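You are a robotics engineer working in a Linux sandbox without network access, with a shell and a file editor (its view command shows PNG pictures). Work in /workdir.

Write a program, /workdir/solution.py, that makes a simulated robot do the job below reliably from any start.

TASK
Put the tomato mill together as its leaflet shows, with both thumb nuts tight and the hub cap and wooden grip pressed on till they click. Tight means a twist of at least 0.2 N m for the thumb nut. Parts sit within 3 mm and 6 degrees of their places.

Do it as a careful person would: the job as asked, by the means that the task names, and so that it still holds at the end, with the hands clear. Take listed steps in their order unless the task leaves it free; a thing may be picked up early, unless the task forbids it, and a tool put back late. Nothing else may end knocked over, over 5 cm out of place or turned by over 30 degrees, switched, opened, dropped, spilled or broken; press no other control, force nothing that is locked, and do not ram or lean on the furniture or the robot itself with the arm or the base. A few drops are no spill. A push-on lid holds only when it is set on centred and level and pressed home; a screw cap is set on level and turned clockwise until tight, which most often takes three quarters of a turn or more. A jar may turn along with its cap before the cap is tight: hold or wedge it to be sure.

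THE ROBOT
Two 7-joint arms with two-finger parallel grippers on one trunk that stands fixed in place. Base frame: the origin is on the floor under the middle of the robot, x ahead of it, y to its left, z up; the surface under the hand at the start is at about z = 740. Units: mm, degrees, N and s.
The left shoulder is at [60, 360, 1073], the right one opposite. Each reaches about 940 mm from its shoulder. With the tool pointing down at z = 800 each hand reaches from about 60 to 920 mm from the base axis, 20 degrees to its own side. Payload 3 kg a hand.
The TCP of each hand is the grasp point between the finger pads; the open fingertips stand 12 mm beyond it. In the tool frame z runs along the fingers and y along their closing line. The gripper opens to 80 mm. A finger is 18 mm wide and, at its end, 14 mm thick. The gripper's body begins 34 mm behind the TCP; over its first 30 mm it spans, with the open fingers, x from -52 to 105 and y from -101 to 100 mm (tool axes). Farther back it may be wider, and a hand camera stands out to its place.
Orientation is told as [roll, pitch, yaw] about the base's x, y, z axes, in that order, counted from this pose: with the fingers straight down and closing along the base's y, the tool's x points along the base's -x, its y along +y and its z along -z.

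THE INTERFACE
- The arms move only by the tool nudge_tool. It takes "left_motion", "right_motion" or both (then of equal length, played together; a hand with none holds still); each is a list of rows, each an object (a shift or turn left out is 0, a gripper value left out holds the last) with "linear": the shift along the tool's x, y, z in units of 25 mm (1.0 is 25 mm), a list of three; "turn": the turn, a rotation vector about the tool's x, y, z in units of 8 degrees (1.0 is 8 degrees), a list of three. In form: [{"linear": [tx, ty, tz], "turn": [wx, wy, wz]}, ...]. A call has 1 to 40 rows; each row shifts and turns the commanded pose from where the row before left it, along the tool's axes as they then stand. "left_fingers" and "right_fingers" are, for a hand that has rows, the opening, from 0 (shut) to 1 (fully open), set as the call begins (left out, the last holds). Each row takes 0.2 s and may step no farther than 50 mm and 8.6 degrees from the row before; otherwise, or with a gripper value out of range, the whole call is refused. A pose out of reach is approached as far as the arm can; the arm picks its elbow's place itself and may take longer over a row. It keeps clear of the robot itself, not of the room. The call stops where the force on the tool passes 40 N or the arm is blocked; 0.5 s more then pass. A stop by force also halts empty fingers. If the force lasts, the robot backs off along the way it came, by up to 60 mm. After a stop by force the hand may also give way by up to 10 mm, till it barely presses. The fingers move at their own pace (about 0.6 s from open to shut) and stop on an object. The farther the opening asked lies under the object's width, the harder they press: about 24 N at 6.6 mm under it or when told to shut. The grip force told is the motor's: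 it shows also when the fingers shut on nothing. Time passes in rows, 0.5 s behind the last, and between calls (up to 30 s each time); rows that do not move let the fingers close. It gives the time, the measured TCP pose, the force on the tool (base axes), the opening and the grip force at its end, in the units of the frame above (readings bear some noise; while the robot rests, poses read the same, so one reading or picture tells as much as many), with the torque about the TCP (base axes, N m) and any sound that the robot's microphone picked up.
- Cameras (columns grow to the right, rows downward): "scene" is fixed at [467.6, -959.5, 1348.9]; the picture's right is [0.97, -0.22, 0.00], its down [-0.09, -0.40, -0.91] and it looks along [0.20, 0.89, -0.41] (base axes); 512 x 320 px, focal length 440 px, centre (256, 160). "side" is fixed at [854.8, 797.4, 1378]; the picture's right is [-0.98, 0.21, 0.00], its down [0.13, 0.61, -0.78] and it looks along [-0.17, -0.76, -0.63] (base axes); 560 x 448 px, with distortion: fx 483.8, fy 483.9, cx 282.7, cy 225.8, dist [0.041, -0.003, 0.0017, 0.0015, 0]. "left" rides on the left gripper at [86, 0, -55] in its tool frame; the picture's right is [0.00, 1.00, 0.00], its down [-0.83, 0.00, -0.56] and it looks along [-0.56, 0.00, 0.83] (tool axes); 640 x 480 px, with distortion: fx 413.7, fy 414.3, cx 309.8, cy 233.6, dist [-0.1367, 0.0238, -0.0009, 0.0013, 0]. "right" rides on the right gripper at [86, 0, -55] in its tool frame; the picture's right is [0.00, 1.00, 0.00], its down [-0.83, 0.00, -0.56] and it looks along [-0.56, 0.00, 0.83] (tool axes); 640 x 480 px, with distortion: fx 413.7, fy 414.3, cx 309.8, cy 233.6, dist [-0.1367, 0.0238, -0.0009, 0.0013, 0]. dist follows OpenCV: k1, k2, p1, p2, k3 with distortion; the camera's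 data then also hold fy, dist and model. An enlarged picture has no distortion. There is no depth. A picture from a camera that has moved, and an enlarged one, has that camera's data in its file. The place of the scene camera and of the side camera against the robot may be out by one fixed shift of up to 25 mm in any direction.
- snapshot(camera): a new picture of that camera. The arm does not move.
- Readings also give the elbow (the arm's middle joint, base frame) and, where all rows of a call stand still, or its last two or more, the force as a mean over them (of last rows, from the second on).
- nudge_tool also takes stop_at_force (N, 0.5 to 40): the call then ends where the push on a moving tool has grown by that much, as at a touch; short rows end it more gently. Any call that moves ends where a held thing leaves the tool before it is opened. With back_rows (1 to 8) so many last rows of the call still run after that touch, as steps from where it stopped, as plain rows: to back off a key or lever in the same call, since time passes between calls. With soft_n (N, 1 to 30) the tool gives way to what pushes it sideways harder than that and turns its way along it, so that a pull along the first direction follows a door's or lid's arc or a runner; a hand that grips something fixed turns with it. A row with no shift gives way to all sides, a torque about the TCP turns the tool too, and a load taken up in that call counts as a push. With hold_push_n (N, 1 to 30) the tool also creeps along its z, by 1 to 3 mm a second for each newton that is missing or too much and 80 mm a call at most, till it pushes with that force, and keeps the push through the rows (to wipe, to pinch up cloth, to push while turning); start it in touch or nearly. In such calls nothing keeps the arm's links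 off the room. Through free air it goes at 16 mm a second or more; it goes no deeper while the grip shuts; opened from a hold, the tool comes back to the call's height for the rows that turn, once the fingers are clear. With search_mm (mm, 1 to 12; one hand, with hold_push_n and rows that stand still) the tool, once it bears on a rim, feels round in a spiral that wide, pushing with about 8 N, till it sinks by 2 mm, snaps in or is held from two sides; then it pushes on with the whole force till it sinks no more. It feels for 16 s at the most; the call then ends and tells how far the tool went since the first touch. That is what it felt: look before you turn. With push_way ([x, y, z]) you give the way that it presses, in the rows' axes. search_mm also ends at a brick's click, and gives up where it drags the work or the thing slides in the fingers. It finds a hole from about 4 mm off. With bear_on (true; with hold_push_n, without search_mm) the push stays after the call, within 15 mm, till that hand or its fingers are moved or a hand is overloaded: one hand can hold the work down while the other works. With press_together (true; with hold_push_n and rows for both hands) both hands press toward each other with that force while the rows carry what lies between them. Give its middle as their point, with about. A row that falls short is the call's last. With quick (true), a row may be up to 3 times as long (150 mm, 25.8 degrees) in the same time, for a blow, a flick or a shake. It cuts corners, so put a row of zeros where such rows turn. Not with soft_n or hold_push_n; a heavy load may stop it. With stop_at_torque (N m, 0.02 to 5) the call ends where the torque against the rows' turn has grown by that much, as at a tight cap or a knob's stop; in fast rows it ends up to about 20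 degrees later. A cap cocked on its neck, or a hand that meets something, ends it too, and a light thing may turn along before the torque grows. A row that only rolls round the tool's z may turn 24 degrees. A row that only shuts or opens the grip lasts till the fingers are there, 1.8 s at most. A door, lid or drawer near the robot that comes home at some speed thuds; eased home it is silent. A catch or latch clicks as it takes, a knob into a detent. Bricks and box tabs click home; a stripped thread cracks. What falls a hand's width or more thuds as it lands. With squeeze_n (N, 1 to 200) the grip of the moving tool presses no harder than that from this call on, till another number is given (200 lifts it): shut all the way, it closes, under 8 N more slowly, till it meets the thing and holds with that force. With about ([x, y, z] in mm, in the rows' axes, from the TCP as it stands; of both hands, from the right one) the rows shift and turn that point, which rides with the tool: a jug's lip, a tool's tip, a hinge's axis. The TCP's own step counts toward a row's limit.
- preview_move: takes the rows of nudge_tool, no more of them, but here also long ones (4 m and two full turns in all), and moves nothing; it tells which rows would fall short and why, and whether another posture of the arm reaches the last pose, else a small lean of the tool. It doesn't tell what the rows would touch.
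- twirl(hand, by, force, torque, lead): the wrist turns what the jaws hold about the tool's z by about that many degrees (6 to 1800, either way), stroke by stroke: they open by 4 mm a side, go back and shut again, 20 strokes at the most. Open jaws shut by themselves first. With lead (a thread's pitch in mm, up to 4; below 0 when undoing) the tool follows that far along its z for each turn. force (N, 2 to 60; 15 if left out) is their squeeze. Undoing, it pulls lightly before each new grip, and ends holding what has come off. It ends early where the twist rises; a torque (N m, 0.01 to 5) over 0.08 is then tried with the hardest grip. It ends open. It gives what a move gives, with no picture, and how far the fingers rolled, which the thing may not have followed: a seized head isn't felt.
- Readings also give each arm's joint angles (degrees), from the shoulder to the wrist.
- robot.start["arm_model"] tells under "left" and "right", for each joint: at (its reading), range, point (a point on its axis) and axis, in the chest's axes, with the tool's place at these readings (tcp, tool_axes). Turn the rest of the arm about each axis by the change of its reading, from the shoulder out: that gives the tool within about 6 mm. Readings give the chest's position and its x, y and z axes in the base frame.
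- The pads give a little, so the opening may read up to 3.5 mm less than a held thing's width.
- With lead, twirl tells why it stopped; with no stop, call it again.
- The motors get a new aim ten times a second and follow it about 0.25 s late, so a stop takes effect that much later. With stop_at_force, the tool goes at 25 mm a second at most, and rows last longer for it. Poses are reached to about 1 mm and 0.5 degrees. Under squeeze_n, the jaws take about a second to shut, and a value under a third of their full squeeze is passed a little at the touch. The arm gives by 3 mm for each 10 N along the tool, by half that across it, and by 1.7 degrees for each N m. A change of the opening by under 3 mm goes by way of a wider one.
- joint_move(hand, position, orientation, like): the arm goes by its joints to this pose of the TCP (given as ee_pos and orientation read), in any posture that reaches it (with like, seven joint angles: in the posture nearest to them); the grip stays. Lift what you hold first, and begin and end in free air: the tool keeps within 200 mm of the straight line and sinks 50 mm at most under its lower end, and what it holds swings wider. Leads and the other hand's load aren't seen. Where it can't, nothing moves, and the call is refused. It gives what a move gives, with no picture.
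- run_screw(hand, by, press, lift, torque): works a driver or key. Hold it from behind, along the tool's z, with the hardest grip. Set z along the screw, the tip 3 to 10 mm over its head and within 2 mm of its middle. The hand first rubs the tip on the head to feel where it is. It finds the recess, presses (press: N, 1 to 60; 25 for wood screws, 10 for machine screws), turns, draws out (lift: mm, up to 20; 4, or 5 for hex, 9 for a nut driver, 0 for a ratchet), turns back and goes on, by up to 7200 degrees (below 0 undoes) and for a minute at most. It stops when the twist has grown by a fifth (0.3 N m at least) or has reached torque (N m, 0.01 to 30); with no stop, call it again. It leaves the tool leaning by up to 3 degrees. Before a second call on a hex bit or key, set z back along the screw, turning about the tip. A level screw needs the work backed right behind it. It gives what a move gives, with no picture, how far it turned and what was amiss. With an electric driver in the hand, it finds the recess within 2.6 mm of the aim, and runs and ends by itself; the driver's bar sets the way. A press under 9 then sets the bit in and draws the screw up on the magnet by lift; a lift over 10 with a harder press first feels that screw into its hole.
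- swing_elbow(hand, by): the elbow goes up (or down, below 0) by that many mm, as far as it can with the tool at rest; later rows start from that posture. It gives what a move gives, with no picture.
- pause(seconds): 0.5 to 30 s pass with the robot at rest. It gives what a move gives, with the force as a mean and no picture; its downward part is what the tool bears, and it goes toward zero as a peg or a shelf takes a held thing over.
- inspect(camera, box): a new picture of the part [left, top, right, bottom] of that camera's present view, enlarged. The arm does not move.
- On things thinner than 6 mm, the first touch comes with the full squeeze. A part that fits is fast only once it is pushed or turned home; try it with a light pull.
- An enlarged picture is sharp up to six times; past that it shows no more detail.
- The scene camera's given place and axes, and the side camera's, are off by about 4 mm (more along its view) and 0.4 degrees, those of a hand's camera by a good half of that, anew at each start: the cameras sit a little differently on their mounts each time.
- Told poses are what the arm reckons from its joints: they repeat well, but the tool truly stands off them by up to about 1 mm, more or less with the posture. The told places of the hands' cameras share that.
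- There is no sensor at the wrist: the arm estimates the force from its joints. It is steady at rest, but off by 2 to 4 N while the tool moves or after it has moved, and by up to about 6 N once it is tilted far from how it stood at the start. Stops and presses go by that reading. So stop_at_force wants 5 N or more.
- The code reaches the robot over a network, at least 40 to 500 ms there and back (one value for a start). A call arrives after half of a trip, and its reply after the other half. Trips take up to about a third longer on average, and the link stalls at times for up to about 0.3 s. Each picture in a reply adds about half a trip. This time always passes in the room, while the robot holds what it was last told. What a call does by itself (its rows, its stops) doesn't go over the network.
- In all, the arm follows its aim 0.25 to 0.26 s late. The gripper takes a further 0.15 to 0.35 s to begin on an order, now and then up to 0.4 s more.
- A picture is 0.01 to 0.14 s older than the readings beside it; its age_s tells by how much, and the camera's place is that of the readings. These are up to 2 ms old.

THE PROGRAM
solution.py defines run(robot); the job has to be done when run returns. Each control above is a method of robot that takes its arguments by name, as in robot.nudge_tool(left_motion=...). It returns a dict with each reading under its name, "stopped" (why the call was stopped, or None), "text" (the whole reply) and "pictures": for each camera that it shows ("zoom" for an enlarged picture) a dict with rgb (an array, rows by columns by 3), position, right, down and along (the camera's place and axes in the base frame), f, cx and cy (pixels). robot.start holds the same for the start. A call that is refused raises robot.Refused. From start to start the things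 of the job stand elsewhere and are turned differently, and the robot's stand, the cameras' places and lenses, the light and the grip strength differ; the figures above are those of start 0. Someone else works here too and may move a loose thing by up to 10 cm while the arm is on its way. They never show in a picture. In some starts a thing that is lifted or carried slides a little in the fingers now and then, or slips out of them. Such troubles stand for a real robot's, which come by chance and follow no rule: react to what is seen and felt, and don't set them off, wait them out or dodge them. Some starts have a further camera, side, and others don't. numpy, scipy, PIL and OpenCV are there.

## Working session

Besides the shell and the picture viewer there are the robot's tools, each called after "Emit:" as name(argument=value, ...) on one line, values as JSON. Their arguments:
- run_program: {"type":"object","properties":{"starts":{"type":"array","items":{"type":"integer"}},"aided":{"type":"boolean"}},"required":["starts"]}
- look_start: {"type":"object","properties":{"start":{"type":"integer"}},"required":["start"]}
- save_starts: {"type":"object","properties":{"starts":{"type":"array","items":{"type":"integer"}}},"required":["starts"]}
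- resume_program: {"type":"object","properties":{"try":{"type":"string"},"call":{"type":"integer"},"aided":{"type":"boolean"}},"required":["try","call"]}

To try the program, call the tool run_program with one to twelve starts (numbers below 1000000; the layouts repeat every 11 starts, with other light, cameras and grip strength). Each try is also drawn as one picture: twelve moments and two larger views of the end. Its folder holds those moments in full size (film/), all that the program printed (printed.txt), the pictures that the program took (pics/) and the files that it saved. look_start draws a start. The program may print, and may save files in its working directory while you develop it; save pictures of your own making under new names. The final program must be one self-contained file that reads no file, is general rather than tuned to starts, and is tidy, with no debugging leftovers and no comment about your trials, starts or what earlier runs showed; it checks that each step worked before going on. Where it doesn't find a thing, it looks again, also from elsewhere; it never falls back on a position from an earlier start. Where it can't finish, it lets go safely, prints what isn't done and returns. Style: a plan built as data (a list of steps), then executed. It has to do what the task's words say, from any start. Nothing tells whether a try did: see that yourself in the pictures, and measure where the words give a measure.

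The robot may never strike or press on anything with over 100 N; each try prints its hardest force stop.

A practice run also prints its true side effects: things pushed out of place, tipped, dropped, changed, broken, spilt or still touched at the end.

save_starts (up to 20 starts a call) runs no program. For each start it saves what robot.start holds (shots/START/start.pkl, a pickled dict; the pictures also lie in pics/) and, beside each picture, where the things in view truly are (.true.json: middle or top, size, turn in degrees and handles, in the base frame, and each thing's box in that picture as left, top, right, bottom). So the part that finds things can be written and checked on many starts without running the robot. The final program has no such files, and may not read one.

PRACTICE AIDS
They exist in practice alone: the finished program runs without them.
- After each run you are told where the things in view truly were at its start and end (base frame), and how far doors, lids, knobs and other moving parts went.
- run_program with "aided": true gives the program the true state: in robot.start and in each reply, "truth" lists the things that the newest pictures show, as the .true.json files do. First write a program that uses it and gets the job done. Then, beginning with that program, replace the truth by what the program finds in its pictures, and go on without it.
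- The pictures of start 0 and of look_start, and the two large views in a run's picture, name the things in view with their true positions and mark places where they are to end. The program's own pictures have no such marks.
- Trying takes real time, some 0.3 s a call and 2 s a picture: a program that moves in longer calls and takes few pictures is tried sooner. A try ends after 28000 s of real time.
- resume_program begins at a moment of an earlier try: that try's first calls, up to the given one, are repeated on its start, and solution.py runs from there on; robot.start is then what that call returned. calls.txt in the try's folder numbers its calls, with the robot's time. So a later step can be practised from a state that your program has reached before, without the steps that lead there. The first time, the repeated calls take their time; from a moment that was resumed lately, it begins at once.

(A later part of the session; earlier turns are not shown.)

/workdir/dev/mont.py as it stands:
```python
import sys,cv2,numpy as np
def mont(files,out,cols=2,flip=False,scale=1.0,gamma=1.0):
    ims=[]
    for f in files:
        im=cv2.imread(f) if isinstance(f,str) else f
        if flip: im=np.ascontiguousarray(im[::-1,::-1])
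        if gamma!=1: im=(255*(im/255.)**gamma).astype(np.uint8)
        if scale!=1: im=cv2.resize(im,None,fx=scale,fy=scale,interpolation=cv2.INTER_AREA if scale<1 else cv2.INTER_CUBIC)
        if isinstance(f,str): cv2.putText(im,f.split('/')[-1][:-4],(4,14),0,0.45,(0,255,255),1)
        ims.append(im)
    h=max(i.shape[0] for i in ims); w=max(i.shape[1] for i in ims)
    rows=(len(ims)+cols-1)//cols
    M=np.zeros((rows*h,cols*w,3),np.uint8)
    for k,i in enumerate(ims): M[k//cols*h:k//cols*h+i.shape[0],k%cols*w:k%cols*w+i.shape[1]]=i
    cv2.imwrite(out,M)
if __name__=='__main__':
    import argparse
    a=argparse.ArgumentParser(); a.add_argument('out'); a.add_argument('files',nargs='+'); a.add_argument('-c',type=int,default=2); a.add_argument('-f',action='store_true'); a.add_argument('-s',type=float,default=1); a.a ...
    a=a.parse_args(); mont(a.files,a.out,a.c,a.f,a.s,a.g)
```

```bash
cd /workdir; sed -n 380,740p src/i_job.py
```

```text
        bodies = self.bench.bodies(self.bench.loose() + [guide]) + self.left.bodies()
        try:
            if self.take_lookout(self.right, targets, bodies, beside=True):
                return self.hands
        except self.troubles:
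            self.park(self.right)
        return [self.left]

    def views_of(self, step, part, T, watchers):
        """Close views of the part at about T and of its guide, each shifted so that the guide lies as believed."""
        bench, guide = self.bench, self.bench.fitted(step.guide)
        points = np.vstack([part.points(T), guide.points()[self.contact(step, part)(guide.points())]])
        points = np.vstack([points + 12 * way for way in (X, -X, Y, -Y, Z, -2 * Z)])
        views = [self.look(hand, points) for hand in watchers]
        if self.left.held:
            if not self.see_held(self.left, views[0]):
                raise Trouble(f"the {part.kind} can't be made out between the fingers")
            T = self.left.tool @ self.left.carried
        cover, kept = [(part.shape, T)], []
        rest = lambda: bench.bodies(bench.loose() + [guide])
        for view in views:
            first = view is views[0]
            whole = fit([(guide.shape, guide.pose)] + rest(), [view], (2.5, 2.5, 0.3 if first else 2, 0, 0, 0.4),
                        cover, (7, 2.5, 1.2))
            if whole.edges < 0.28:
                if first:
                    raise Trouble("the mill can't be seen where last found")
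                continue
            if first:
                bench.put(bench.stand, whole.pose @ inverse(guide.pose) @ bench.mill)
                if guide is not bench.stand:
                    self.refit_rider(guide, view, cover)
            else:
                view.shift(guide.pose @ inverse(whole.pose))
            close = fit([(guide.shape, guide.pose)], [view], (1, 1, 0.7, 0, 0, 0.3), cover + rest(), (2.5, 1, 0.7),
                        near=self.contact(step, part))
            if close.edges > 0.35:
                view.shift(guide.pose @ inverse(close.pose))
            kept.append(view)
        return kept, T

    def refit_rider(self, part, view, cover=()):
        """Follow a fitted part within the play that it has on the mill."""
        others, droop = self.bench.bodies(self.bench.loose() + [part]) + list(cover), DROOPS.get(part.kind, 0)
        spread = (1, 1, 0.3, 0, droop, 5 if part.period else 0)
        result = fit([(part.shape, part.pose)], [view], spread, others, (4, 1.5, 1), part.pose)
        T = part.fit_turn(result.pose, [view], others)
        result = fit([(part.shape, T)], [view], spread, others, (3, 1.2, 0.8), T) if part.kind in CORES else result
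        if result.good:
            pitch = turn_of(inverse(part.pose) @ result.pose) * Y * (droop > 0)
            part.pose = slid_to(part.pose, result.pose) @ pose(turn=pitch)

    def gap(self, part, T, goal):
        """How far the part in the pose T stands above the goal at most, and how far beside it."""
        off = part.points(T) - part.points(goal)
        beside = np.linalg.norm(off[:, :2], axis=1).max() if part.period else flat((T - goal)[:3, 3])
        return off[:, 2].max(), beside

    def line_up(self, step, watchers):
        """Measure the held part against its guide, so that the grasp tells the tool's pose for the seat."""
        hand, part, others = self.left, self.left.held, self.bench.mill_bodies
        views, T = self.views_of(step, part, hand.tool @ hand.carried, watchers)
        spread = (1.5, 1.5, 2, 0.4 if part.shape.radius < 30 else 1, 1.2, 1 if part.period else 0)
        result = fit([(part.shape, T)], views, spread, others(), (3, 1.2, 0.8), hand.tool)
        return inverse(hand.tool) @ part.fit_turn(result.pose if result.good else T, views, others())

    def lower(self, step, goal):
        """Lower the tool to the goal, rubbing the part free where it catches; tells whether it got there."""
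        hand, rubs, last = self.left, 0, np.inf
        for _ in range(3 if step.halt else 8):
            hand.feel(raised(goal, 0 if step.kind == "spring" else -2.5))
            short = hand.tool[2, 3] - goal[2, 3]
            rubs, last = rubs + 1 if last - short < 2 else 0, short
            if short < (3.5 if step.action == "press_on" else 1.8) or "snap" in hand.heard:
                return True
            if rubs > 1:
                break
            hand.rub(nudged(goal, (short - 2.5) * self.seat(step)[:3, 2]), 1.5 + 0.6 * rubs, step.twist)
        return False

    def bring_on(self, step):
        """Carry the step's part over its seat and lower it there; the left hand still holds it."""
        hand, angle = self.left, self.fetch(step)
        part, hover, hand.heard = hand.held, step.entry - step.drop + 7, ""
        goal = lambda height=0: self.seat(step, angle, step.drop + height)
        over = goal(hover + 6) @ inverse(hand.carried)
        self.travel(hand, over)
        hand.move([over], 12)
        watchers, size = self.watch(step, part) if part.shape.radius > 55 else [hand], part.shape.radius
        for attempt in range(6):
            grip = inverse(self.line_up(step, watchers))
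            above, beside = self.gap(part, hand.tool @ inverse(grip), goal())
            if -4 < above < (4.5 if step.action == "press_on" else 2 + 0.02 * size) and beside < 2.7 + 0.02 * size:
                return watchers
            tool = goal() @ grip
            if attempt == 5 or np.linalg.norm(lean_of(tool) - lean_of(over)) > 12 or hand.strain(tool) == np.inf:
                break
            height = hover if attempt == 3 else min(above + 3, hover)
            if attempt:
                hand.feel(raised(hand.aim, max(tool[2, 3] + height - hand.aim[2, 3], 1)), 12)
                hand.aim = hand.tool
            hand.move([goal(height) @ grip], 4)
            if attempt == 0:
                hand.move([goal(height - 3) @ grip], 2)
            halt = step.halt if height > step.halt + 7 else 0
            if not self.lower(step, goal(halt) @ grip) and len(watchers) == 1:
                watchers = self.watch(step, part)
            if "snap" in hand.heard:
                return watchers
        raise Trouble(f"the {part.kind} doesn't go home")

    def fit_on_guide(self, step, part, views, angle):
        """The best fit of the part, so turned, at its seat or caught anywhere above it."""
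        spread, others = (1.5, 1.5, 2, 1.5, 1.5, 4 if part.period else 0), self.bench.mill_bodies()
        results = [fit([(part.shape, raised(self.settled(step, angle), height))], views, spread, others, (3.5, 1.2, 0.8))
                   for height in range(0, step.entry + 5, 5)]
        result = max(results, key=lambda result: result.quality + 0.08 * (result is results[0]))
        return result._replace(pose=part.fit_turn(result.pose, views, others))

    def sits(self, step, part, T, slack=0):
        """Whether the part, in the pose T, is at the step's seat or at most slack mm above."""
        T = part.turned_over(T) if part.flips and T[2, 2] < 0 else T
        above, beside = self.gap(part, T, self.settled(step, self.turn_on_mill(T)))
        slack += 6 if part.kind == "spring" else 2.6 + 0.02 * part.shape.radius       # a spring's coils look alike
        return -4 < above < slack and beside < 3.5

    def turn_on_mill(self, T):
        return heading(T[:3, 0]) - heading(self.bench.mill[:3, 0])

    def lying_on(self, step, slack=0):
        """The loose part that is already at this step's seat, if there is one."""
        return next((part for part in self.bench.loose()
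                     if part.kind == step.kind and self.sits(step, part, part.pose, slack)), None)

    def confirm(self, step, part, watchers):
        """See that the part, let go, sits in its place, and note it as fitted."""
        turns = part.period and not step.halt       # what sits on both posts can't turn
        angle, part.pose = self.turn_on_mill(part.pose) if turns else 0, None
        views, _ = self.views_of(step, part, self.seat(step, angle), watchers)
        result = self.fit_on_guide(step, part, views, angle)
        if result.quality < 0.25 or not self.sits(step, part, result.pose):
            raise Trouble(f"the {part.kind} isn't seen sitting in its place")
        T = self.settled(step, wrap(self.turn_on_mill(result.pose), part.period) if turns else 0)
        part.pose, part.fitted = nudged(T, (result.pose - T)[:3, 3] * (1, 1, 0)), True

    def face_seat(self, step, part):
        """Bring the empty left hand to where it sees the step's seat; tells the hands that see it."""
        self.park(self.right)
        if not self.take_lookout(self.left, [(few(part.points(self.seat(step))), [])], self.bench.mill_bodies()):
            raise Trouble(f"there is no view of the {part.kind}'s place")
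        return [self.left]

    # ------------------------------------------------------------ the steps

    def plan_drag(self):
        """How to slide the stand, by its ring, till the left hand can work upright over both posts.

        Tells the tool's pose, the shift, the space that is swept and the loose parts that lie in it.
        """
        hand, stand, relief = self.left, self.bench.stand, self.bench.relief()
        posts = apply(stand.pose, [(POST, 0, 0), (-POST, 0, 0)]) - hand.shoulder
        if max(flat(post) for post in posts) < 784:
            return None, np.zeros(3), stand.points(), []
        options = []
        for angle in heading(-posts.mean(0)) + np.arange(-48, 49, 12):
            way = towards(angle)
            far = next(far for far in range(5, 302) if far > 300 or max(flat(post + far * way) for post in posts) < 774)
            swept = np.vstack([stand.points() + way * share * far for share in np.linspace(0, 1, 6)])
            tree = cKDTree(swept[:, :2])
            others = [part for part in self.bench.loose() if tree.query(part.points()[:, :2])[0].min() < 9]
            if tree.query(self.bench.clutter[:, :2])[0].min(initial=np.inf) > 9:
                for flip in (90, -90):
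                    tool = tool_pose(stand.pose[:3, 3] + 45.1 * way + 31 * Z, angle + flip)
                    cost = awkwardness(hand, raised(tool, 5), 18, relief) + far
                    options.append((cost + toll(others) / 2, tool, far * way, swept, others))
        best = min(options, key=lambda option: option[0], default=[np.inf])
        if best[0] == np.inf:
            raise Trouble("the stand can't be slid nearer")
        return best[1:]

    def walled_in(self, part):
        """Whether the growing mill will keep the hands from a part that they can get at now."""
        if flat(part.middle() - self.bench.mill[:3, 3] - self.bench.slide) > 110 + 1.1 * part.shape.radius:
            return False
        rooms = (Room(self.bench, part, self.bench.loose([part]), later) for later in (False, True))
        now, later = (min((hold.cost for hand in self.hands for hold in room.holds(hand, part.pose)), default=1e3)
                      for room in rooms)
        return later > now + 40

    def draw_near(self, step):
        for _ in range(8):
            tool, self.bench.slide, swept, others = self.plan_drag()
            others += [part for part in self.bench.loose() if not others and self.walled_in(part)]
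            if others:
                self.shift(others[0], swept, anywhere=True)
            elif tool is not None:
                self.drag(inverse(self.bench.stand.pose) @ tool, self.bench.slide)
            else:
                return
        raise Trouble("the stand doesn't come near enough")

    def drag(self, grasp, way):
        hand, stand = self.left, self.bench.stand
        self.park(self.right)
        self.travel(hand, raised(stand.pose @ grasp, 60), 22)
        self.look_round(hand)
        hand.move([raised(stand.pose @ grasp, 60)])
        self.look_close(hand, stand)
        tool = stand.pose @ grasp
        hand.move([raised(tool, 60), raised(tool, 10)], 15)
        hand.feel(raised(tool, -6))
        if abs(hand.tool[2, 3] - tool[2, 3]) < 3:
            hand.feel(raised(hand.aim, 0.8), 20)
            hand.fingers(0)
            if 2 < hand.width < 7:
                hand.feel(nudged(hand.aim, way), 25, 4)
            hand.fingers(22)
        self.bench.put(stand, nudged(stand.pose, (hand.tool - tool)[:3, 3] * (1, 1, 0)))
        hand.move([raised(hand.aim, 60)], 15)
        self.travel(hand, hand.aim, 80)
        result = self.bench.turned_best(stand, [self.look(hand)], stand.pose, (0, -4, 4))
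        if not result.good:
            stand.pose = None
            raise Trouble("the stand can't be seen where it was slid to")
        self.bench.put(stand, result.pose)

    def set_in(self, step):
        if part := self.lying_on(step):
            watchers = self.face_seat(step, part)
        else:
            watchers, part = self.bring_on(step), self.left.held
            self.let_go(self.left)
        self.confirm(step, part, watchers)

    def press_on(self, step):
        hand = self.left
        if (part := self.lying_on(step)) and part.clicked:
            return self.confirm(step, part, self.face_seat(step, part))
        watchers, part = self.bring_on(step), hand.held
        for force in (12, 20, 30):
            if "snap" not in hand.heard:
                hand.feel(raised(hand.aim, -12), force, 1.5)
        part.clicked = "snap" in hand.heard
        if not part.clicked:
            raise Trouble(f"the {part.kind} doesn't click")
        self.let_go(hand)
        self.confirm(step, part, watchers)

    def screw_on(self, step):
        hand = self.left
        if part := self.lying_on(step, step.drop):
            self.park(self.right)
            over = tool_pose(self.seat(step)[:3, 3] + 60 * Z, -40)
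            self.travel(hand, over, NUT + SPARE)
            hand.move([over])
            self.views_of(step, part, part.pose, [hand])
        else:
            self.bring_on(step)
            part, hand.held = hand.held, None
            part.pose = hand.tool @ hand.carried
            hand.fingers(NUT + 8)
            self.park(self.right)
        seat, yaw, height = self.seat(step)[:3, 3], yaw_of(hand.aim), part.pose[2, 3]
        for _ in range(7):
            hand.move([tool_pose((*seat[:2], max(height, seat[2]) + 15), yaw)], 4)
            reply = hand.call("twirl", hand=hand.name, by=1800, force=25, torque=TIGHT + 0.15, lead=PITCH)
            hand.aim, yaw = hand.tool, yaw_of(hand.tool)
            height -= PITCH * reply["fingers rolled"] / 360
            if reply["stopped"] or height < seat[2] - 1.5:
                self.twist(seat + 15 * Z, TIGHT + 0.35)       # as tight as the pads can make it
                if self.twist(seat + 15 * Z, TIGHT):
                    break
        else:
            hand.move([raised(hand.aim, 45)], 10)
            part.pose = None
            raise Trouble("the nut doesn't get tight")
        hand.move([raised(hand.aim, 45)], 10)
        self.confirm(step, part, [hand])

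    def twist(self, at, torque):
        """Twist a nut clockwise with the hardest grip; tells whether it resists with this torque."""
        hand = self.left
        hand.move([tool_pose(at, 20)], 4)
        hand.fingers(0)
        gripped = abs(hand.width - NUT) < 3
        resists = gripped and hand.follow([nudged(hand.aim, turn=-angle * Z) for angle in range(4, 68, 4)],
                                          stop_at_torque=torque)
        hand.fingers(NUT + SPARE)
        return "torque" in (resists or "")

    def true_up(self, step):
        hand, part = self.left, self.bench.fitted(step.kind)
        place = lambda: tool_pose(apply(self.bench.mill, step.at), heading(self.bench.mill[:3, 0]) + step.line - 90)
        self.park(self.right)
        self.travel(hand, raised(place(), 45), step.width + SPARE + 6)
        hand.move([raised(place(), 45)])
        turn, tool = self.askew(part), place()
        hand.move([raised(tool, 30)], 8)
        if not hand.feel(tool, 8, 3):
            hand.fingers(0)
            if abs(hand.width - step.width) < 2:
                part.pose = nudged(part.pose, turn=-turn * Z)
            hand.fingers(step.width + SPARE)
        hand.move([raised(tool, 45)], 10)
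        if abs(self.askew(part)) > 5:
            raise Trouble(f"the {part.kind} doesn't stay straight")

    def askew(self, part):
        """By how many degrees a part on the mill is seen to be turned from where it belongs."""
        view = self.look(self.left, part.points())
        result = self.bench.refit(self.bench.stand, [view])
        if result.edges < 0.28:
            raise Trouble("the mill can't be seen where last found")
        self.bench.put(self.bench.stand, result.pose)
        self.refit_rider(part, view)
        return wrap(self.turn_on_mill(part.pose), part.period)

    # ------------------------------------------------------------ carrying the plan out

    def clear_hands(self):
        """Put what the hands hold on the table; a part that is stuck on the mill is left there."""
        if not self.right.held:
            self.park(self.right)
        for hand in self.hands:
            if hand.held and self.lift(hand):
                self.park(self.other(hand))
                self.set_down(hand, self.free_spot(hand))
            elif hand.held:
                self.let_go(hand)

    def carry_out(self, step):
        """Do a step, taking stock anew after each trouble; tells whether it got done."""
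        for attempt in range(TRIES):
            try:
                if attempt or self.bench.table is None:
                    self.clear_hands()
                    self.survey(step)
                if self.bench.stand.pose is None or self.bench.table is None:
                    raise Trouble("the stand can't be found")
                getattr(self, step.action)(step)
                return True
            except self.troubles as trouble:
                print(f"{step.kind}: {trouble}")
        return False

    def finish(self):
        """Leave the hands empty and clear of the table."""
        for action in (self.clear_hands, lambda: self.park(self.right), lambda: self.park(self.left)):
            try:
                action()
            except self.troubles as trouble:
                print(trouble)


def run(robot):
    job = Job(robot)
    undone = list(itertools.dropwhile(job.carry_out, PLAN))
    job.finish()
    print("Not done: " + ", ".join(step.kind for step in undone) if undone else "The mill is put together.")
```

```bash
cd /workdir; cat dev/wrap.py; cat dev/rt.py; cat dev/lg.py; ls runs/025_start9 | head -30; ls runs/025_start9/pics | wc -l
```

```text
# ================= development wrapper
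import sys, time, pickle, traceback
_KIND={'mill stand':'stand','catch cup':'cup','mill bowl':'bowl','sieve disc':'sieve','paddle spindle':'spindle','steel spring':'spring','bridge bar':'bridge','spacer sleeve':'sleeve','crank arm':'crank','thumb nut':'nut','hub cap':'cap','wooden grip':'grip'}
class _D: best=None; t=0.0; n=0; calls=0; truth=[]; fits=[]; log=None; job=None; depth=0
def _log(*a):
    _D.log.write('%6.1f #%d '%(_D.t,_D.calls)+' '*_D.depth+' '.join(str(x) for x in a)+'\n'); _D.log.flush()
def _r(v,n=1): return '('+','.join('%.*f'%(n,x) for x in np.ravel(v))+')'
def _kind(shape): return next((k for k in SHAPES if SHAPES[k] is shape),'FINGER' if shape is FINGER else 'PALM')
def _true(kind,at):
    c=[t for t in _D.truth if _KIND.get(t['name'])==kind]
    if not c: return ''
    t=min(c,key=lambda t:np.linalg.norm(np.array(t['centre'])-at))
    return 'TRUE %s y%s t%s z%s'%(_r(t['centre'],0),t['yaw'],t['tilt'],_r(t['foot_top_z'],0))
_call=Hand.call
def _hcall(self,control,**k):
    try: r=_call(self,control,**k)
    except Exception as e:
        _log('REFUSED',control,self.name,str(e)[:300]); raise
    _D.t=r.get('time_s',_D.t); _D.calls+=1
    if r.get('pictures'):
        _D.n+=len(r['pictures'])
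        if r.get('truth'): _D.truth=r['truth']
    n=self.name
    if control=='twirl': _log('twirl',{a:b for a,b in k.items() if a!='hand'},[l for l in r['text'].split('\n') if not l.startswith(('left_','right_','chest','time'))],_r(r[n+'_ee_pos']),r[n+'_width'],'T',_r(r[n+'_torque'],2),'STOP',r['stopped'])
    elif control=='joint_move': _log('JOINT_MOVE',n,_r(r[n+'_ee_pos']),_r(r[n+'_joint angles'],0),r['stopped'])
    elif control=='preview_move':
        if 'fall short' in r['text']: _log('preview',n,r['text'][:260].replace('\n',' '))
    elif control=='nudge_tool':
        extra={a:(round(b,2) if isinstance(b,float) else b) for a,b in k.items() if not a.endswith('_motion')}
        _log('.',n[0],len(k[n+'_motion']),extra or '',_r(r[n+'_ee_pos']),_r(r[n+'_orientation']),'F',_r(r[n+'_force']),('T'+_r(r[n+'_torque'],2)) if 'stop_at_torque' in k else '','w',r[n+'_width'],('J'+_r(r[n+'_joint angles'],0)) if len(k[n+'_motion'])>7 and 'stop_at_force' not in k or r['stopped'] and 'blocked' in r['stopped'] else '',('STOP '+r['stopped'][:110]) if r['stopped'] else '',('HEARD '+str(r['heard'])) if r.get('heard') else '')
    return r
Hand.call=_hcall
_look=Hand.look
def _hlook(self,points=None):
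    v=_look(self,points); v.serial=_D.n; v.zoom=points is not None; return v
Hand.look=_hlook
_fit=fit
def fit(bodies,views,spread,others=(),spans=(5,2,1),axes=None,near=None):
    r=_fit(bodies,views,spread,others,spans,axes,near)
    f=sys._getframe(1); names=[]
    while f and len(names)<3:
        if not f.f_code.co_name.startswith('<') and f.f_code.co_name not in('g','best_fit'): names.append(f.f_code.co_name)
        f=f.f_back
    who,up=names[:2]
    if who=='fit_after': who,up=names[1:]
    if up=='sightings' or names[2]=='search': return r
    if who=='fit_turn':
        _D.turns=getattr(_D,'turns',[])+[r]
        if len(_D.turns)==5:
            b=best_fit(_D.turns); _D.turns=[]; _log('turn',up,_kind(bodies[0][0]),'e%.2f c%.2f s%.2f'%b[1:],'y%.1f t%.1f'%(heading(b.pose[:3,0]),tilt_of(b.pose)),_true(_kind(bodies[0][0]),b.pose[:3,3]))
        return r
    k=_kind(bodies[0][0]); names=lambda bs:[(_kind(s),T) for s,T in bs]
    _D.fits.append(dict(t=_D.t,who=who,up=up,bodies=names(bodies),others=names(others),spread=spread,spans=spans,axes=axes,near=near is not None,result=tuple(r),
        views=[dict(serial=v.serial,zoom=v.zoom,hand=v.hand,tool=v.tool,opening=v.opening,camera=v.camera,grey=v.grey,blockers=names(v.blockers)) for v in views]))
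    d=(r.pose-bodies[0][1])[:3,3]
    multi=who in('see_held','fit_on_guide') or up=='turned_best'
    if multi and _D.best and _D.best[0]==(who,_D.calls) and _D.best[1]>=r.quality: return r
    _D.best=((who,_D.calls),r.quality)
    if up!='recheck' or (r.shown>.3 and (r.quality<.4 or flat(d)>2.5)):
        _log('fit%d'%(len(_D.fits)-1),who,up if who=='refit' else '',k+'+'*(len(bodies)>1)+'~'*(near is not None),[v.hand[0]+str(v.serial) for v in views],'e%.2f c%.2f s%.2f'%r[1:],'d',_r(d),_r(turn_of(r.pose@inverse(bodies[0][1]))),'mid',_r(apply(r.pose,bodies[0][0].middle)),'y%.1f t%.1f'%(heading(r.pose[:3,0]),tilt_of(r.pose)),_true(k,r.pose[:3,3]))
    return r
def _trace(cls,name,result=False):
    f=getattr(cls,name)
    def g(self,*a,**k):
        _log('>',name,*[x.kind if hasattr(x,'kind') else x.name if hasattr(x,'name') else x.hand.name if hasattr(x,'hand') and hasattr(x.hand,'name') else '' for x in a]); _D.depth+=1
        try:
            r=f(self,*a,**k)
            if result: _log('<',name,_r(r))
            return r
        except Trouble as e:
            if not hasattr(e,'logged'): e.logged=1; _log('TROUBLE',e)
            raise
        finally:
            _D.depth-=1
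            if name=='carry_out': pickle.dump(_D.fits,open('fits.pkl','wb'))
    setattr(cls,name,g)
for _n in _TRACED:
    if hasattr(Job,_n.rstrip('=')): _trace(Job,_n.rstrip('='),_n.endswith('='))
_search=Bench.search
_sightings=Bench.sightings
def _rec(self,views,missing):
    _D.fits.append(dict(t=_D.t,who='search',missing=missing,parts=[(p.kind,p.pose,p.fitted) for p in self.parts],views=[dict(serial=v.serial,zoom=v.zoom,hand=v.hand,tool=v.tool,opening=v.opening,camera=v.camera,grey=v.grey,blockers=[(_kind(s),T) for s,T in v.blockers]) for v in views]))
def _bsearch(self,sweeps):
    before=self.missing(); _search(self,sweeps)
    _log('search: missing',[p.kind for p in self.missing()]); _rec(self,sweeps[0].views,[p.kind for p in before])
def _bsight(self,part,sweeps,rests,*a):
    r=_sightings(self,part,sweeps,rests,*a)
    if sys._getframe(1).f_code.co_name!='search':
        _rec(self,sweeps[0].views,[part.kind]); at=apply(r[0].fit.pose,part.shape.middle) if r else np.zeros(3)
        _log('sightings%d'%(len(_D.fits)-1),part.kind,' | '.join('%s t%d m%.2f sc%.2f q%.2f'%(_r(apply(x.fit.pose,part.shape.middle),0),tilt_of(x.fit.pose),x.merit,x.score,x.fit.quality) for x in r[:3]),_true(part.kind,at))
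    return r
Bench.search=_bsearch; Bench.sightings=_bsight
_run=run
def run(robot):
    _D.log=open('log.txt','w')
    try: _run(robot)
    except Exception:
        print(traceback.format_exc()[-1500:]); _log(traceback.format_exc())
    pickle.dump(_D.fits,open('fits.pkl','wb'))
    print('sim time %.0f, calls %d, cpu %.0f'%(_D.t,_D.calls,time.process_time()))
DROPS={}
_rng=None
_follow=Hand.follow
def _hfollow(self,poses,**k):
    if getattr(_D,'arm',None) is not None and self.held and not k and len(poses)>=5:
        n=max(1,int(round(_D.arm*len(poses)))); _D.arm=None
        _follow(self,poses[:n]); rest=(poses[n:n+2]+[poses[-1]]*2)[:2]; part=self.held
        _log('DROP',part.kind,'row',n,'of',len(poses),'from',_r(apply(self.tool@self.carried,part.shape.middle),0),'mill',_r(_D.job.bench.mill[:2,3],0))
        self.call('nudge_tool',**self.rows(rest),**{self.name+'_fingers':min((self.width+12)/80,1)}); self.aim=rest[-1]
        self.call('nudge_tool',**self.rows([self.aim]*3),**{self.name+'_fingers':0.0})
        self.held,part.pose=None,None
        raise Trouble(f'the {part.kind} was dropped by the harness')
    return _follow(self,poses,**k)
Hand.follow=_hfollow
_fetch=Job.fetch
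def _hfetch(self,step):
    global _rng
    r=_fetch(self,step); _D.job=self
    if _rng is None: _rng=np.random.default_rng(int(abs(self.left.robot.start['left_ee_pos'][0]*1000+self.left.robot.start['left_ee_pos'][1]*10)))
    seen=_D.__dict__.get('seen',[])
    if step not in seen and _rng.random()<DROPS.get(step.kind,DROPS.get('*',0)): _D.arm=_rng.uniform(*DROPS.get('range',(0,1)))
    _D.seen=seen+[step]
    if step not in seen and step.kind in DROPS.get('topple',()):
        hand=self.left; part=hand.held; at=self.free_spot(hand).release.tool[:3,3]; rel=self.bench.relief([part]); opts=[]
        for yaw in range(-180,180,20):
            for h in (30,45,60,80,110):
                T=tool_pose(at+h*Z,yaw)@pose(turn=(0,DROPS['topple'][step.kind],0))
                if hand.strain(T)<20 and hand.strain(tool_pose(at+h*Z,yaw))<20 and rel.gap(np.vstack([apply(T,hand_points(60)),hand.forearm(T),part.points(T@hand.carried)]),10)>6: opts.append((h+.05*abs(wrap(yaw-yaw_of(hand.aim)))+hand.strain(T),h,yaw,T))
        if opts:
            _,h,yaw,T=min(opts,key=lambda o:o[0]); self.travel(hand,T); hand.move([T],20)
            _log('DROP',part.kind,'from',_r(apply(hand.tool@hand.carried,part.shape.middle),0),'tilt',round(tilt_of(hand.tool@hand.carried)))
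            hand.held,part.pose=None,None; hand.fingers(60); hand.move([raised(hand.aim,60)])
            raise Trouble(f'the {part.kind} was toppled by the harness')
    return r
Job.fetch=_hfetch
_carry=Job.carry_out
def _hcarry(self,step):
    r=_carry(self,step)
    if DROPS and not r:
        _log('GAVE UP',step.kind); print('GAVE UP',step.kind)
        if step.kind in('spring','nut','grip','cap','sleeve'):
            self.bench.parts=[p for p in self.bench.parts if p.pose is not None or p.kind!=step.kind]; return True
    return r
Job.carry_out=_hcarry
exec(open('/workdir/dev/vt.py').read())
SH=dict(SHAPES,FINGER=FINGER,PALM=PALM)
def bodies_of(l): return [(SH[k],T) for k,T in l]
def rundir(r): return glob.glob(f'/workdir/runs/{r}')[0]
def fits_of(r): return pickle.load(open(rundir(r)+'/fits.pkl','rb'))
def view_of(r,d):
    files=sorted(f for f in glob.glob(rundir(r)+'/pics/*.png') if not os.path.basename(f).startswith('000'))
    f=files[d['serial']-1][:-4]; j=json.load(open(f+'.json')); j['rgb']=cv2.imread(f+'.png')[:,:,::-1]
    v=View(j,d['hand'],d['tool'],d['opening'],inverse(d['tool'])@d['camera'],d['grey']); v.blockers=bodies_of(d['blockers']); v.serial=d['serial']; return v
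def bench_of(rec):
    b=Bench()
    for p,(k,T,f) in zip(b.parts,rec['parts']): p.pose,p.fitted=T,f
    b.mill=b.stand.pose if b.stand.pose is not None else b.mill
    return b
import re
def truths_of(r):
    out={}
    for l in open(rundir(r)+'/log.txt'):
        m=re.search(r' fit(\d+) .*TRUE \(([-\d,]+)\) y([-\d.]+) t(\d+)',l)
        if m: out[int(m[1])]=(np.array(m[2].split(','),float),float(m[3]),int(m[4]))
    return out
import sys,re
# lg.py run a b [regex to drop]: compact log lines a..b
r,a,b=sys.argv[1],int(sys.argv[2]),int(sys.argv[3]); drop=sys.argv[4] if len(sys.argv)>4 else r'> gap|> line_up|> lower|> lift|< lift'
def c(l):
    l=re.sub(r' +',' ',l.strip()); l=re.sub(r'^(\d+)\.\d #\d+',r'\1',l); l=re.sub(r'STOP stopped in row (\d+) \(\w+ hand\): the force on the tool changed.*',r'TOUCH\1',l); l=re.sub(r'; the commanded.*','',l); l=re.sub(r'stopped in row (\d+) \(\w+ hand\): ',r'r\1 ',l)
    l=re.sub(r"\{'\w+_fingers': ([\d.]+)\}",r'f\1',l); l=re.sub(r"\{'stop_at_force': ([\d.]+)\}",r's\1',l); l=l.replace("'",'').replace('-0.0','0').replace('0.0,','0,').replace(',0.0)',',0)')
    l=re.sub(r' z\(\d+,\d+\)','',l)
    return l[:260]
L=open(f'/workdir/runs/{r}/log.txt').read().split('\n')[a-1:b]
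print('\n'.join(c(l) for l in L if not re.search(drop,l)))
calls.txt
film
film.png
fits.pkl
log.txt
pics
printed.txt
solution.py
422
```

```bash
cd /workdir; python3 dev/lg.py 025_start9 1005 1065 | cut -c1-220; cat dev/vt.py; cat /tmp/sa.py
```

```text
1191 . l 6 f1.0 (639.5,130,1040.0) (0.1,7.8,-0.2) F (0.9,-1.6,0.8) w 79.8
1194 . l 8 f1.0 (459.2,339.5,1103.2) (0,-0.3,0.1) F (2.5,-3.2,0.2) w 79.8 J(53,-39,-43,140,-27,72,26)
1197 . r 10 f1.0 (641.0,-20.7,1038.7) (-0.3,8.0,-0.1) F (1.0,0.3,0.8) w 80.0 J(37,29,-10,82,8,77,26)
1200 . r 6 f1.0 (639.8,-189.5,1039.8) (-0.1,7.9,-0.1) F (0.1,-0.1,0.8) w 80.0
1200 fit524 refit recheck crank [l144, l145, r146, r147] e0.49 c0.88 s0.99 d (1.5,-3.2,0) (0,0,0.6) mid (665.7,-84.0,754.0) y-96.6 t0.0 TRUE (665,-84,754) y-97.0 t0
1200 fit527 refit recheck cap [l144, l145, r146, r147] e0.68 c0.45 s0.91 d (2.4,-2.5,0.1) (0,0,0) mid (718.2,-176.4,747.1) y0 t0.0 TRUE (718,-175,747) y-99.0 t0
1200 sightings529 nut (673,252,747) t0 m0.87 sc0.94 q0.52 | (675,252,747) t179 m0.84 sc0.94 q0.47 | (675,253,754) t88 m0.57 sc0.61 q0.35 TRUE (675,253,747) y19.0 t180
1200 > seek_on_table nut
1208 . r 7 f1.0 (460.4,-339.7,1102.7) (0.1,0.2,0.1) F (0.5,0.3,1.2) w 80.0
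1208 > take_lookout left
1212 . l 8 f1.0 (570.2,270.5,955.3) (0.1,-13.8,-10.1) F (1.1,-2.0,-0.4) w 79.8 J(85,0,-75,142,1,24,-0)
1213 . l 2 (570.6,272.2,895.8) (-0.1,-13.9,-9.9) F (2.0,-2.6,1.1) w 79.8
1213 < take_lookout (1.0)
1213 fit530 refit turned_best nut [l148] e0.70 c0.75 s0.83 d (-1.8,2.3,-0.3) (0,0,0) mid (671.1,254.6,746.7) y0.0 t0.0 TRUE (675,253,747) y19.0 t180
1213 > screw_on nut
1213 < gap (-162.0,234.6)
1213 < gap (-162.0,136.4)
1213 > bring_on nut
1213 > pick nut left
1216 . l 2 (570.4,271.0,955.5) (-0.1,-13.9,-9.9) F (2.1,-3.0,0.3) w 79.8
1219 . l 7 f0.51 (637.8,71.1,955.4) (0.1,0,-14.9) F (0.9,-2.8,-0.3) w 40.8
1219 fit532 refit recheck nut [l149] e0.57 c0.70 s0.88 d (1.1,-3.8,-0.1) (0,0,0) mid (672.2,250.8,746.9) y0 t0.0 TRUE (675,253,747) y19.0 t180
1222 . l 4 (637.0,70.3,799.7) (0.2,0,-14.9) F (1.5,-3.3,0.8) w 40.8
1222 fit535 refit look_close nut [l150] e0.90 c0.81 s0.88 d (-0.6,-0.1,0) (0,0,0) mid (636.7,70.3,747.0) y0 t0.0 TRUE (637,71,747) y-8.0 t0
1225 . l 3 (637.1,69.8,780.6) (-0.3,0.1,-14.9) F (2.4,-2.5,1.4) w 40.8
1226 . l 2 s9 (636.3,70.4,772.8) (-0.3,0.1,-14.9) F (1.4,-2.5,1.2) w 40.8
1227 . l 4 s9 (636.4,70.5,755.1) (-0.3,0.1,-15.0) F (1.0,-3.3,0.7) w 40.8
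1229 . l 3 f0.0 (636.3,70.6,755.2) (0.2,0,-14.9) F (1.4,-2.3,0.3) w 25.9
1231 . l 4 s14 (636.4,70.2,769.0) (0.2,0,-15.0) F (1.2,-2.5,-0.5) w 25.9
1231 fit536 see_held nut [l151] e0.87 c0.80 s0.83 d (0.6,-0.3,0.2) (0,-0.4,0) mid (637.0,70,761.2) y0 t0.5 TRUE (637,71,761) y-8.0 t0
1235 . l 13 (769.9,43.4,943.9) (-0.2,0.4,-33.9) F (1.1,-2.4,-0.7) w 25.9 J(43,58,-36,55,31,75,-21)
1236 . l 1 (770.9,42.6,944.2) (-0.2,0.4,-33.9) F (0.4,-2.5,0) w 25.9
1236 fit539 see_held nut [l152] e0.84 c0.77 s0.83 d (0.5,-0.3,-0.3) (-0.2,-0.3,0) mid (771.7,41.9,936.1) y-18.9 t0.4 TRUE (771,43,936) y-27.0 t0
1236 fit540 see_held nut [l152] e0.85 c0.77 s0.83 d (0.7,-0.4,4.5) (-0.2,-0.4,0) mid (771.9,41.8,936.0) y-18.9 t0.5 TRUE (771,43,936) y-27.0 t0
1236 fit542 views_of stand+ [l152] e0.80 c0.61 s0.01 d (-0.1,-0.5,0) (0,0,0.1) mid (776.3,119.5,828.0) y-94.0 t0.0 TRUE (776,120,828) y-94.0 t0
1236 fit543 views_of stand~ [l152] e0.71 c0.94 s0.57 d (0.1,-0.2,0.3) (0,0,0) mid (776.3,119.4,828.3) y-94.0 t0.0 TRUE (776,120,828) y-94.0 t0
1236 fit544 line_up nut [l152] e0.86 c0.78 s0.83 d (0.3,0,-0.6) (-0.1,-0.2,0) mid (772.0,41.9,935.5) y-18.9 t0.6 TRUE (771,43,936) y-27.0 t0
1236 < gap (19.7,1.2)
1238 . l 2 (769.9,41.6,939.3) (-0.2,0.9,-33.9) F (0.9,-2.3,1.3) w 25.9
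1240 . l 2 (769.8,42.3,935.6) (0,0.9,-33.9) F (0.2,-2.2,0.9) w 25.9
1242 . l 7 s6 (769.8,42.1,924.8) (0.2,0.9,-33.9) F (0.7,-3.4,2.3) w 25.9 TOUCH7
1242 < lower (1.0)
1242 fit545 see_held nut [l153] e0.83 c0.75 s0.82 d (0.2,-0.1,-0.2) (-0.6,-0.7,0) mid (770.7,41.4,916.5) y-18.9 t0.8 TRUE (770,42,916) y-27.0 t0
1242 fit546 see_held nut [l153] e0.83 c0.75 s0.82 d (0.4,-0.3,4.6) (-0.6,-0.8,0) mid (770.9,41.3,916.3) y-18.9 t0.9 TRUE (770,42,916) y-27.0 t0
1242 fit548 views_of stand+ [l153] e0.84 c0.31 s0.00 d (-0.3,-0.2,-0.1) (0,0,-0.1) mid (776.0,119.3,827.9) y-94.1 t0.0 TRUE (776,120,828) y-94.0 t0
1242 fit549 views_of stand~ [l153] e0.65 c0.16 s0.14 d (0.2,-0.1,0) (0,0,0) mid (776.1,119.3,828.0) y-94.1 t0.0 TRUE (776,120,828) y-94.0 t0
1242 fit550 line_up nut [l153] e0.83 c0.75 s0.82 d (0,-0.1,-0.2) (-0.1,-0.1,0) mid (770.7,41.3,916.3) y-18.9 t1.0 TRUE (770,42,916) y-27.0 t0
1242 < gap (0.5,0.5)
1245 . l 2 f0.43 (769.3,42.6,925.0) (0.2,0.9,-34.4) F (0.7,-2.2,1.3) w 34.9
1246 . l 1 (769.7,41.9,924.9) (0.2,0.4,-34.4) F (0,-2.4,0.4) w 34.9
1314 twirl {by: 1800, force: 25, torque: 0.35, lead: 1.25} [fingers rolled: 1080, strokes: 7] (769.3,42.2,922.2) 40.7 T (0.46,0.10,01) STOP None
1315 . l 1 (770.8,41.5,920.6) (0.1,-0.2,145.2) F (0.6,-1.7,0.3) w 40.7
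import sys,json,glob,os,time,pickle
src=''.join(open(f).read() for f in sorted(glob.glob('/workdir/src/[a-z]_*.py')))
exec(compile(src,'src','exec'))
sys.path.insert(0,'/workdir/dev')
from mont import mont
R0=np.diag([-1.,1.,-1.])
def loadview(path,hand,opening,mount=CAMERA,grey=None):
    j=json.load(open(path+'.json')); j['rgb']=cv2.imread(path+'.png')[:,:,::-1]
    C=np.eye(4); U,_,V=np.linalg.svd(np.array([j['right'],j['down'],j['along']]).T); C[:3,:3]=U@V; C[:3,3]=j['position']
    told=CAMERA.copy(); told[:3,3]={'left':(85.8,0,-54.2),'right':(85.7,0,-53.3)}[hand]
    v=View(j,hand,C@inverse(told),opening,mount,grey)
    if grey is None: v.grey=np.array([118,114,104.])
    return v
def draw(view,bodies,crop=None,out=400,gamma=0.8,others=()):
    im=(255*(view.image/255)**gamma).astype(np.uint8)[:,:,::-1].copy(); allp=[]
    for shape,T in bodies:
        p,w=shape.outline(apply(inverse(T),view.eye)); p=apply(T,p); p=p[view.sees(p,list(bodies)+list(others))]; allp.append(view.project(p))
    allp=np.vstack(allp)
    if len(allp)==0: return np.zeros((out,out,3),np.uint8)
    lo,hi=allp.min(0),allp.max(0); c=(lo+hi)/2; h=max(hi-lo)/2*1.15+4
    s=out/(2*h); M=np.array([[-s,0,out/2+s*c[0]],[0,-s,out/2+s*c[1]]])
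    im=cv2.warpAffine(im,M,(out,out),flags=cv2.INTER_CUBIC)
    for q in allp@M[:,:2].T+M[:,2]: cv2.circle(im,(int(q[0]*16),int(q[1]*16)),12,(0,255,0),-1,cv2.LINE_AA,4)
    return im
def survey(s,h): return [f[:-4] for f in sorted(glob.glob(f'/workdir/runs/008_start{s}/pics/*_{h}.png'))[1:3]]
def drawfingers(v,m):
    im=(255*(v.image/255)**.6).astype(np.uint8)[:,:,::-1].copy(); im=cv2.resize(im,None,fx=2,fy=2,interpolation=cv2.INTER_CUBIC); v.mount_at(m)
    for a,b in FINGER_EDGES:
        for s in (1,-1):
            p=(np.linspace(a,b,10)+(0,v.opening/2,0))*(1,s,1)
            for q in (v.project(apply(v.tool,p))+0.5)*2-0.5: cv2.circle(im,(int(q[0]*16),int(q[1]*16)),16,(0,255,0),-1,cv2.LINE_AA,4)
    return np.hstack([im[640:,60:380],im[640:,860:1180]])
KIND={'mill stand':'stand','catch cup':'cup','mill bowl':'bowl','sieve disc':'sieve','paddle spindle':'spindle','steel spring':'spring','bridge bar':'bridge','spacer sleeve':'sleeve','crank arm':'crank','thumb nut':'nut','hub cap':'cap','wooden grip':'grip'}
def truepose(t):
    k=KIND[t['name']]; T=pose((t['centre'][0],t['centre'][1],t['foot_top_z'][0]),(0,0,t['yaw']))
    if k=='crank': T=T@pose((-22,0,0))
    if k=='spindle': T=T@pose((3.2,2.9,0))
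    return k,T
def truths(s):
    out={}
    for f in glob.glob(f'/workdir/shots/{s}/pics/*.true.json'):
        for t in json.load(open(f))['things']:
            if t['name'] in KIND: out[(t['name'],tuple(t['centre']))]=truepose(t)
    return sorted(out.values(),key=lambda x:(x[0],x[1][1,3]))
def surveyviews(s):
    views=[]
    for h in ('left','right'):
        vs=[loadview(p,h,79.9) for p in survey(s,h)]; m,f=find_mount(vs)
        for v in vs: v.mount_at(m); v.mount=m; v.mscore=f
        views+=vs
    return views
def mounts0():
    v=surveyviews(0); return {'left':v[0].mount,'right':v[2].mount}
def spindlefix(T): return T
def sviews(s):
    vs=surveyviews(s)
    for pair in (vs[:2],vs[2:]):
        g=np.mean([table_grey(v) for v in pair],0)
        for v in pair: v.grey=g
    return vs
def topview(bench,extra=(),scale=1.3):
    r=bench.relief(); h=r.widened(2)-TABLE
    im=np.dstack([np.where(bench.inland>18,70,np.where(bench.table>0,40,0))]*3).astype(np.uint8)
    im[h>0.5]=cv2.applyColorMap(np.clip(40+h*1.3,0,255).astype(np.uint8),cv2.COLORMAP_JET)[h>0.5]
    for pts,c in extra: im[Relief.cells(np.asarray(pts))]=c
    im=cv2.resize(im,None,fx=2*scale,fy=2*scale,interpolation=cv2.INTER_NEAREST)[::-1,::-1].copy(); H,W=im.shape[:2]
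    px=lambda p:(int(W-(p[1]-Relief.LOW[1])*scale),int(H-(p[0]-Relief.LOW[0])*scale))
    for p in bench.loose(): cv2.putText(im,p.kind,px(p.middle()),0,.45,(255,255,255),1)
    for x in range(500,1001,100): cv2.putText(im,str(x),px((x,500)),0,.4,(0,255,255),1)
    for y in range(-400,501,100): cv2.putText(im,str(y),px((500,y)),0,.4,(0,255,255),1)
    return im[int(60*scale):int(590*scale),int(40*scale):int(980*scale)]
def dumpbench(b,f): pickle.dump(([(p.kind,p.pose,p.fitted) for p in b.parts],b.mill,b.slide,b.clutter,b.table,b.inland),open(f,'wb'))
def loadbench(f):
    b=Bench(); parts,b.mill,b.slide,b.clutter,b.table,b.inland=pickle.load(open(f,'rb')); b.mapped=True
    for p,(k,T,x) in zip(b.parts,parts): p.pose,p.fitted=T,x
    return b
exec(open('/workdir/dev/rt.py').read())
for r in sys.argv[1:]:
    F=fits_of(r); TR=truths_of(r); rec=None; n=0; last=None
    for i,f in enumerate(F):
        if f['who']=='search': rec=f
        elif f['up']=='turned_best' and rec and len(rec['missing'])==1 and len(f['views'])==1 and f['views'][0]['zoom'] and f['bodies'][0][0]==rec['missing'][0] and f['views'][0]['serial']!=last and i in TR:
            last=f['views'][0]['serial']; n+=1
            if n>4: break
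            b=bench_of(rec); part=next(p for p in b.missing() if p.kind==rec['missing'][0]); views=[view_of(r,d) for d in f['views']+rec['views']]
            T=f['bodies'][0][1]; t=time.time(); res=b.search_about(part,views,T); dt=time.time()-t
            close=b.refit(part,views[:1],res.pose)
            print(r,i,part.kind,'guess',apply(T,part.shape.middle).round(),round(tilt_of(T)),'q%.2f'%Fit(*f['result']).quality,'->',apply(res.pose,part.shape.middle).round(1),round(tilt_of(res.pose)),'q%.2f'%res.quality,'close %.2f'%close.quality,'%.0fs'%dt,'TRUE',TR[i],flush=True)
```

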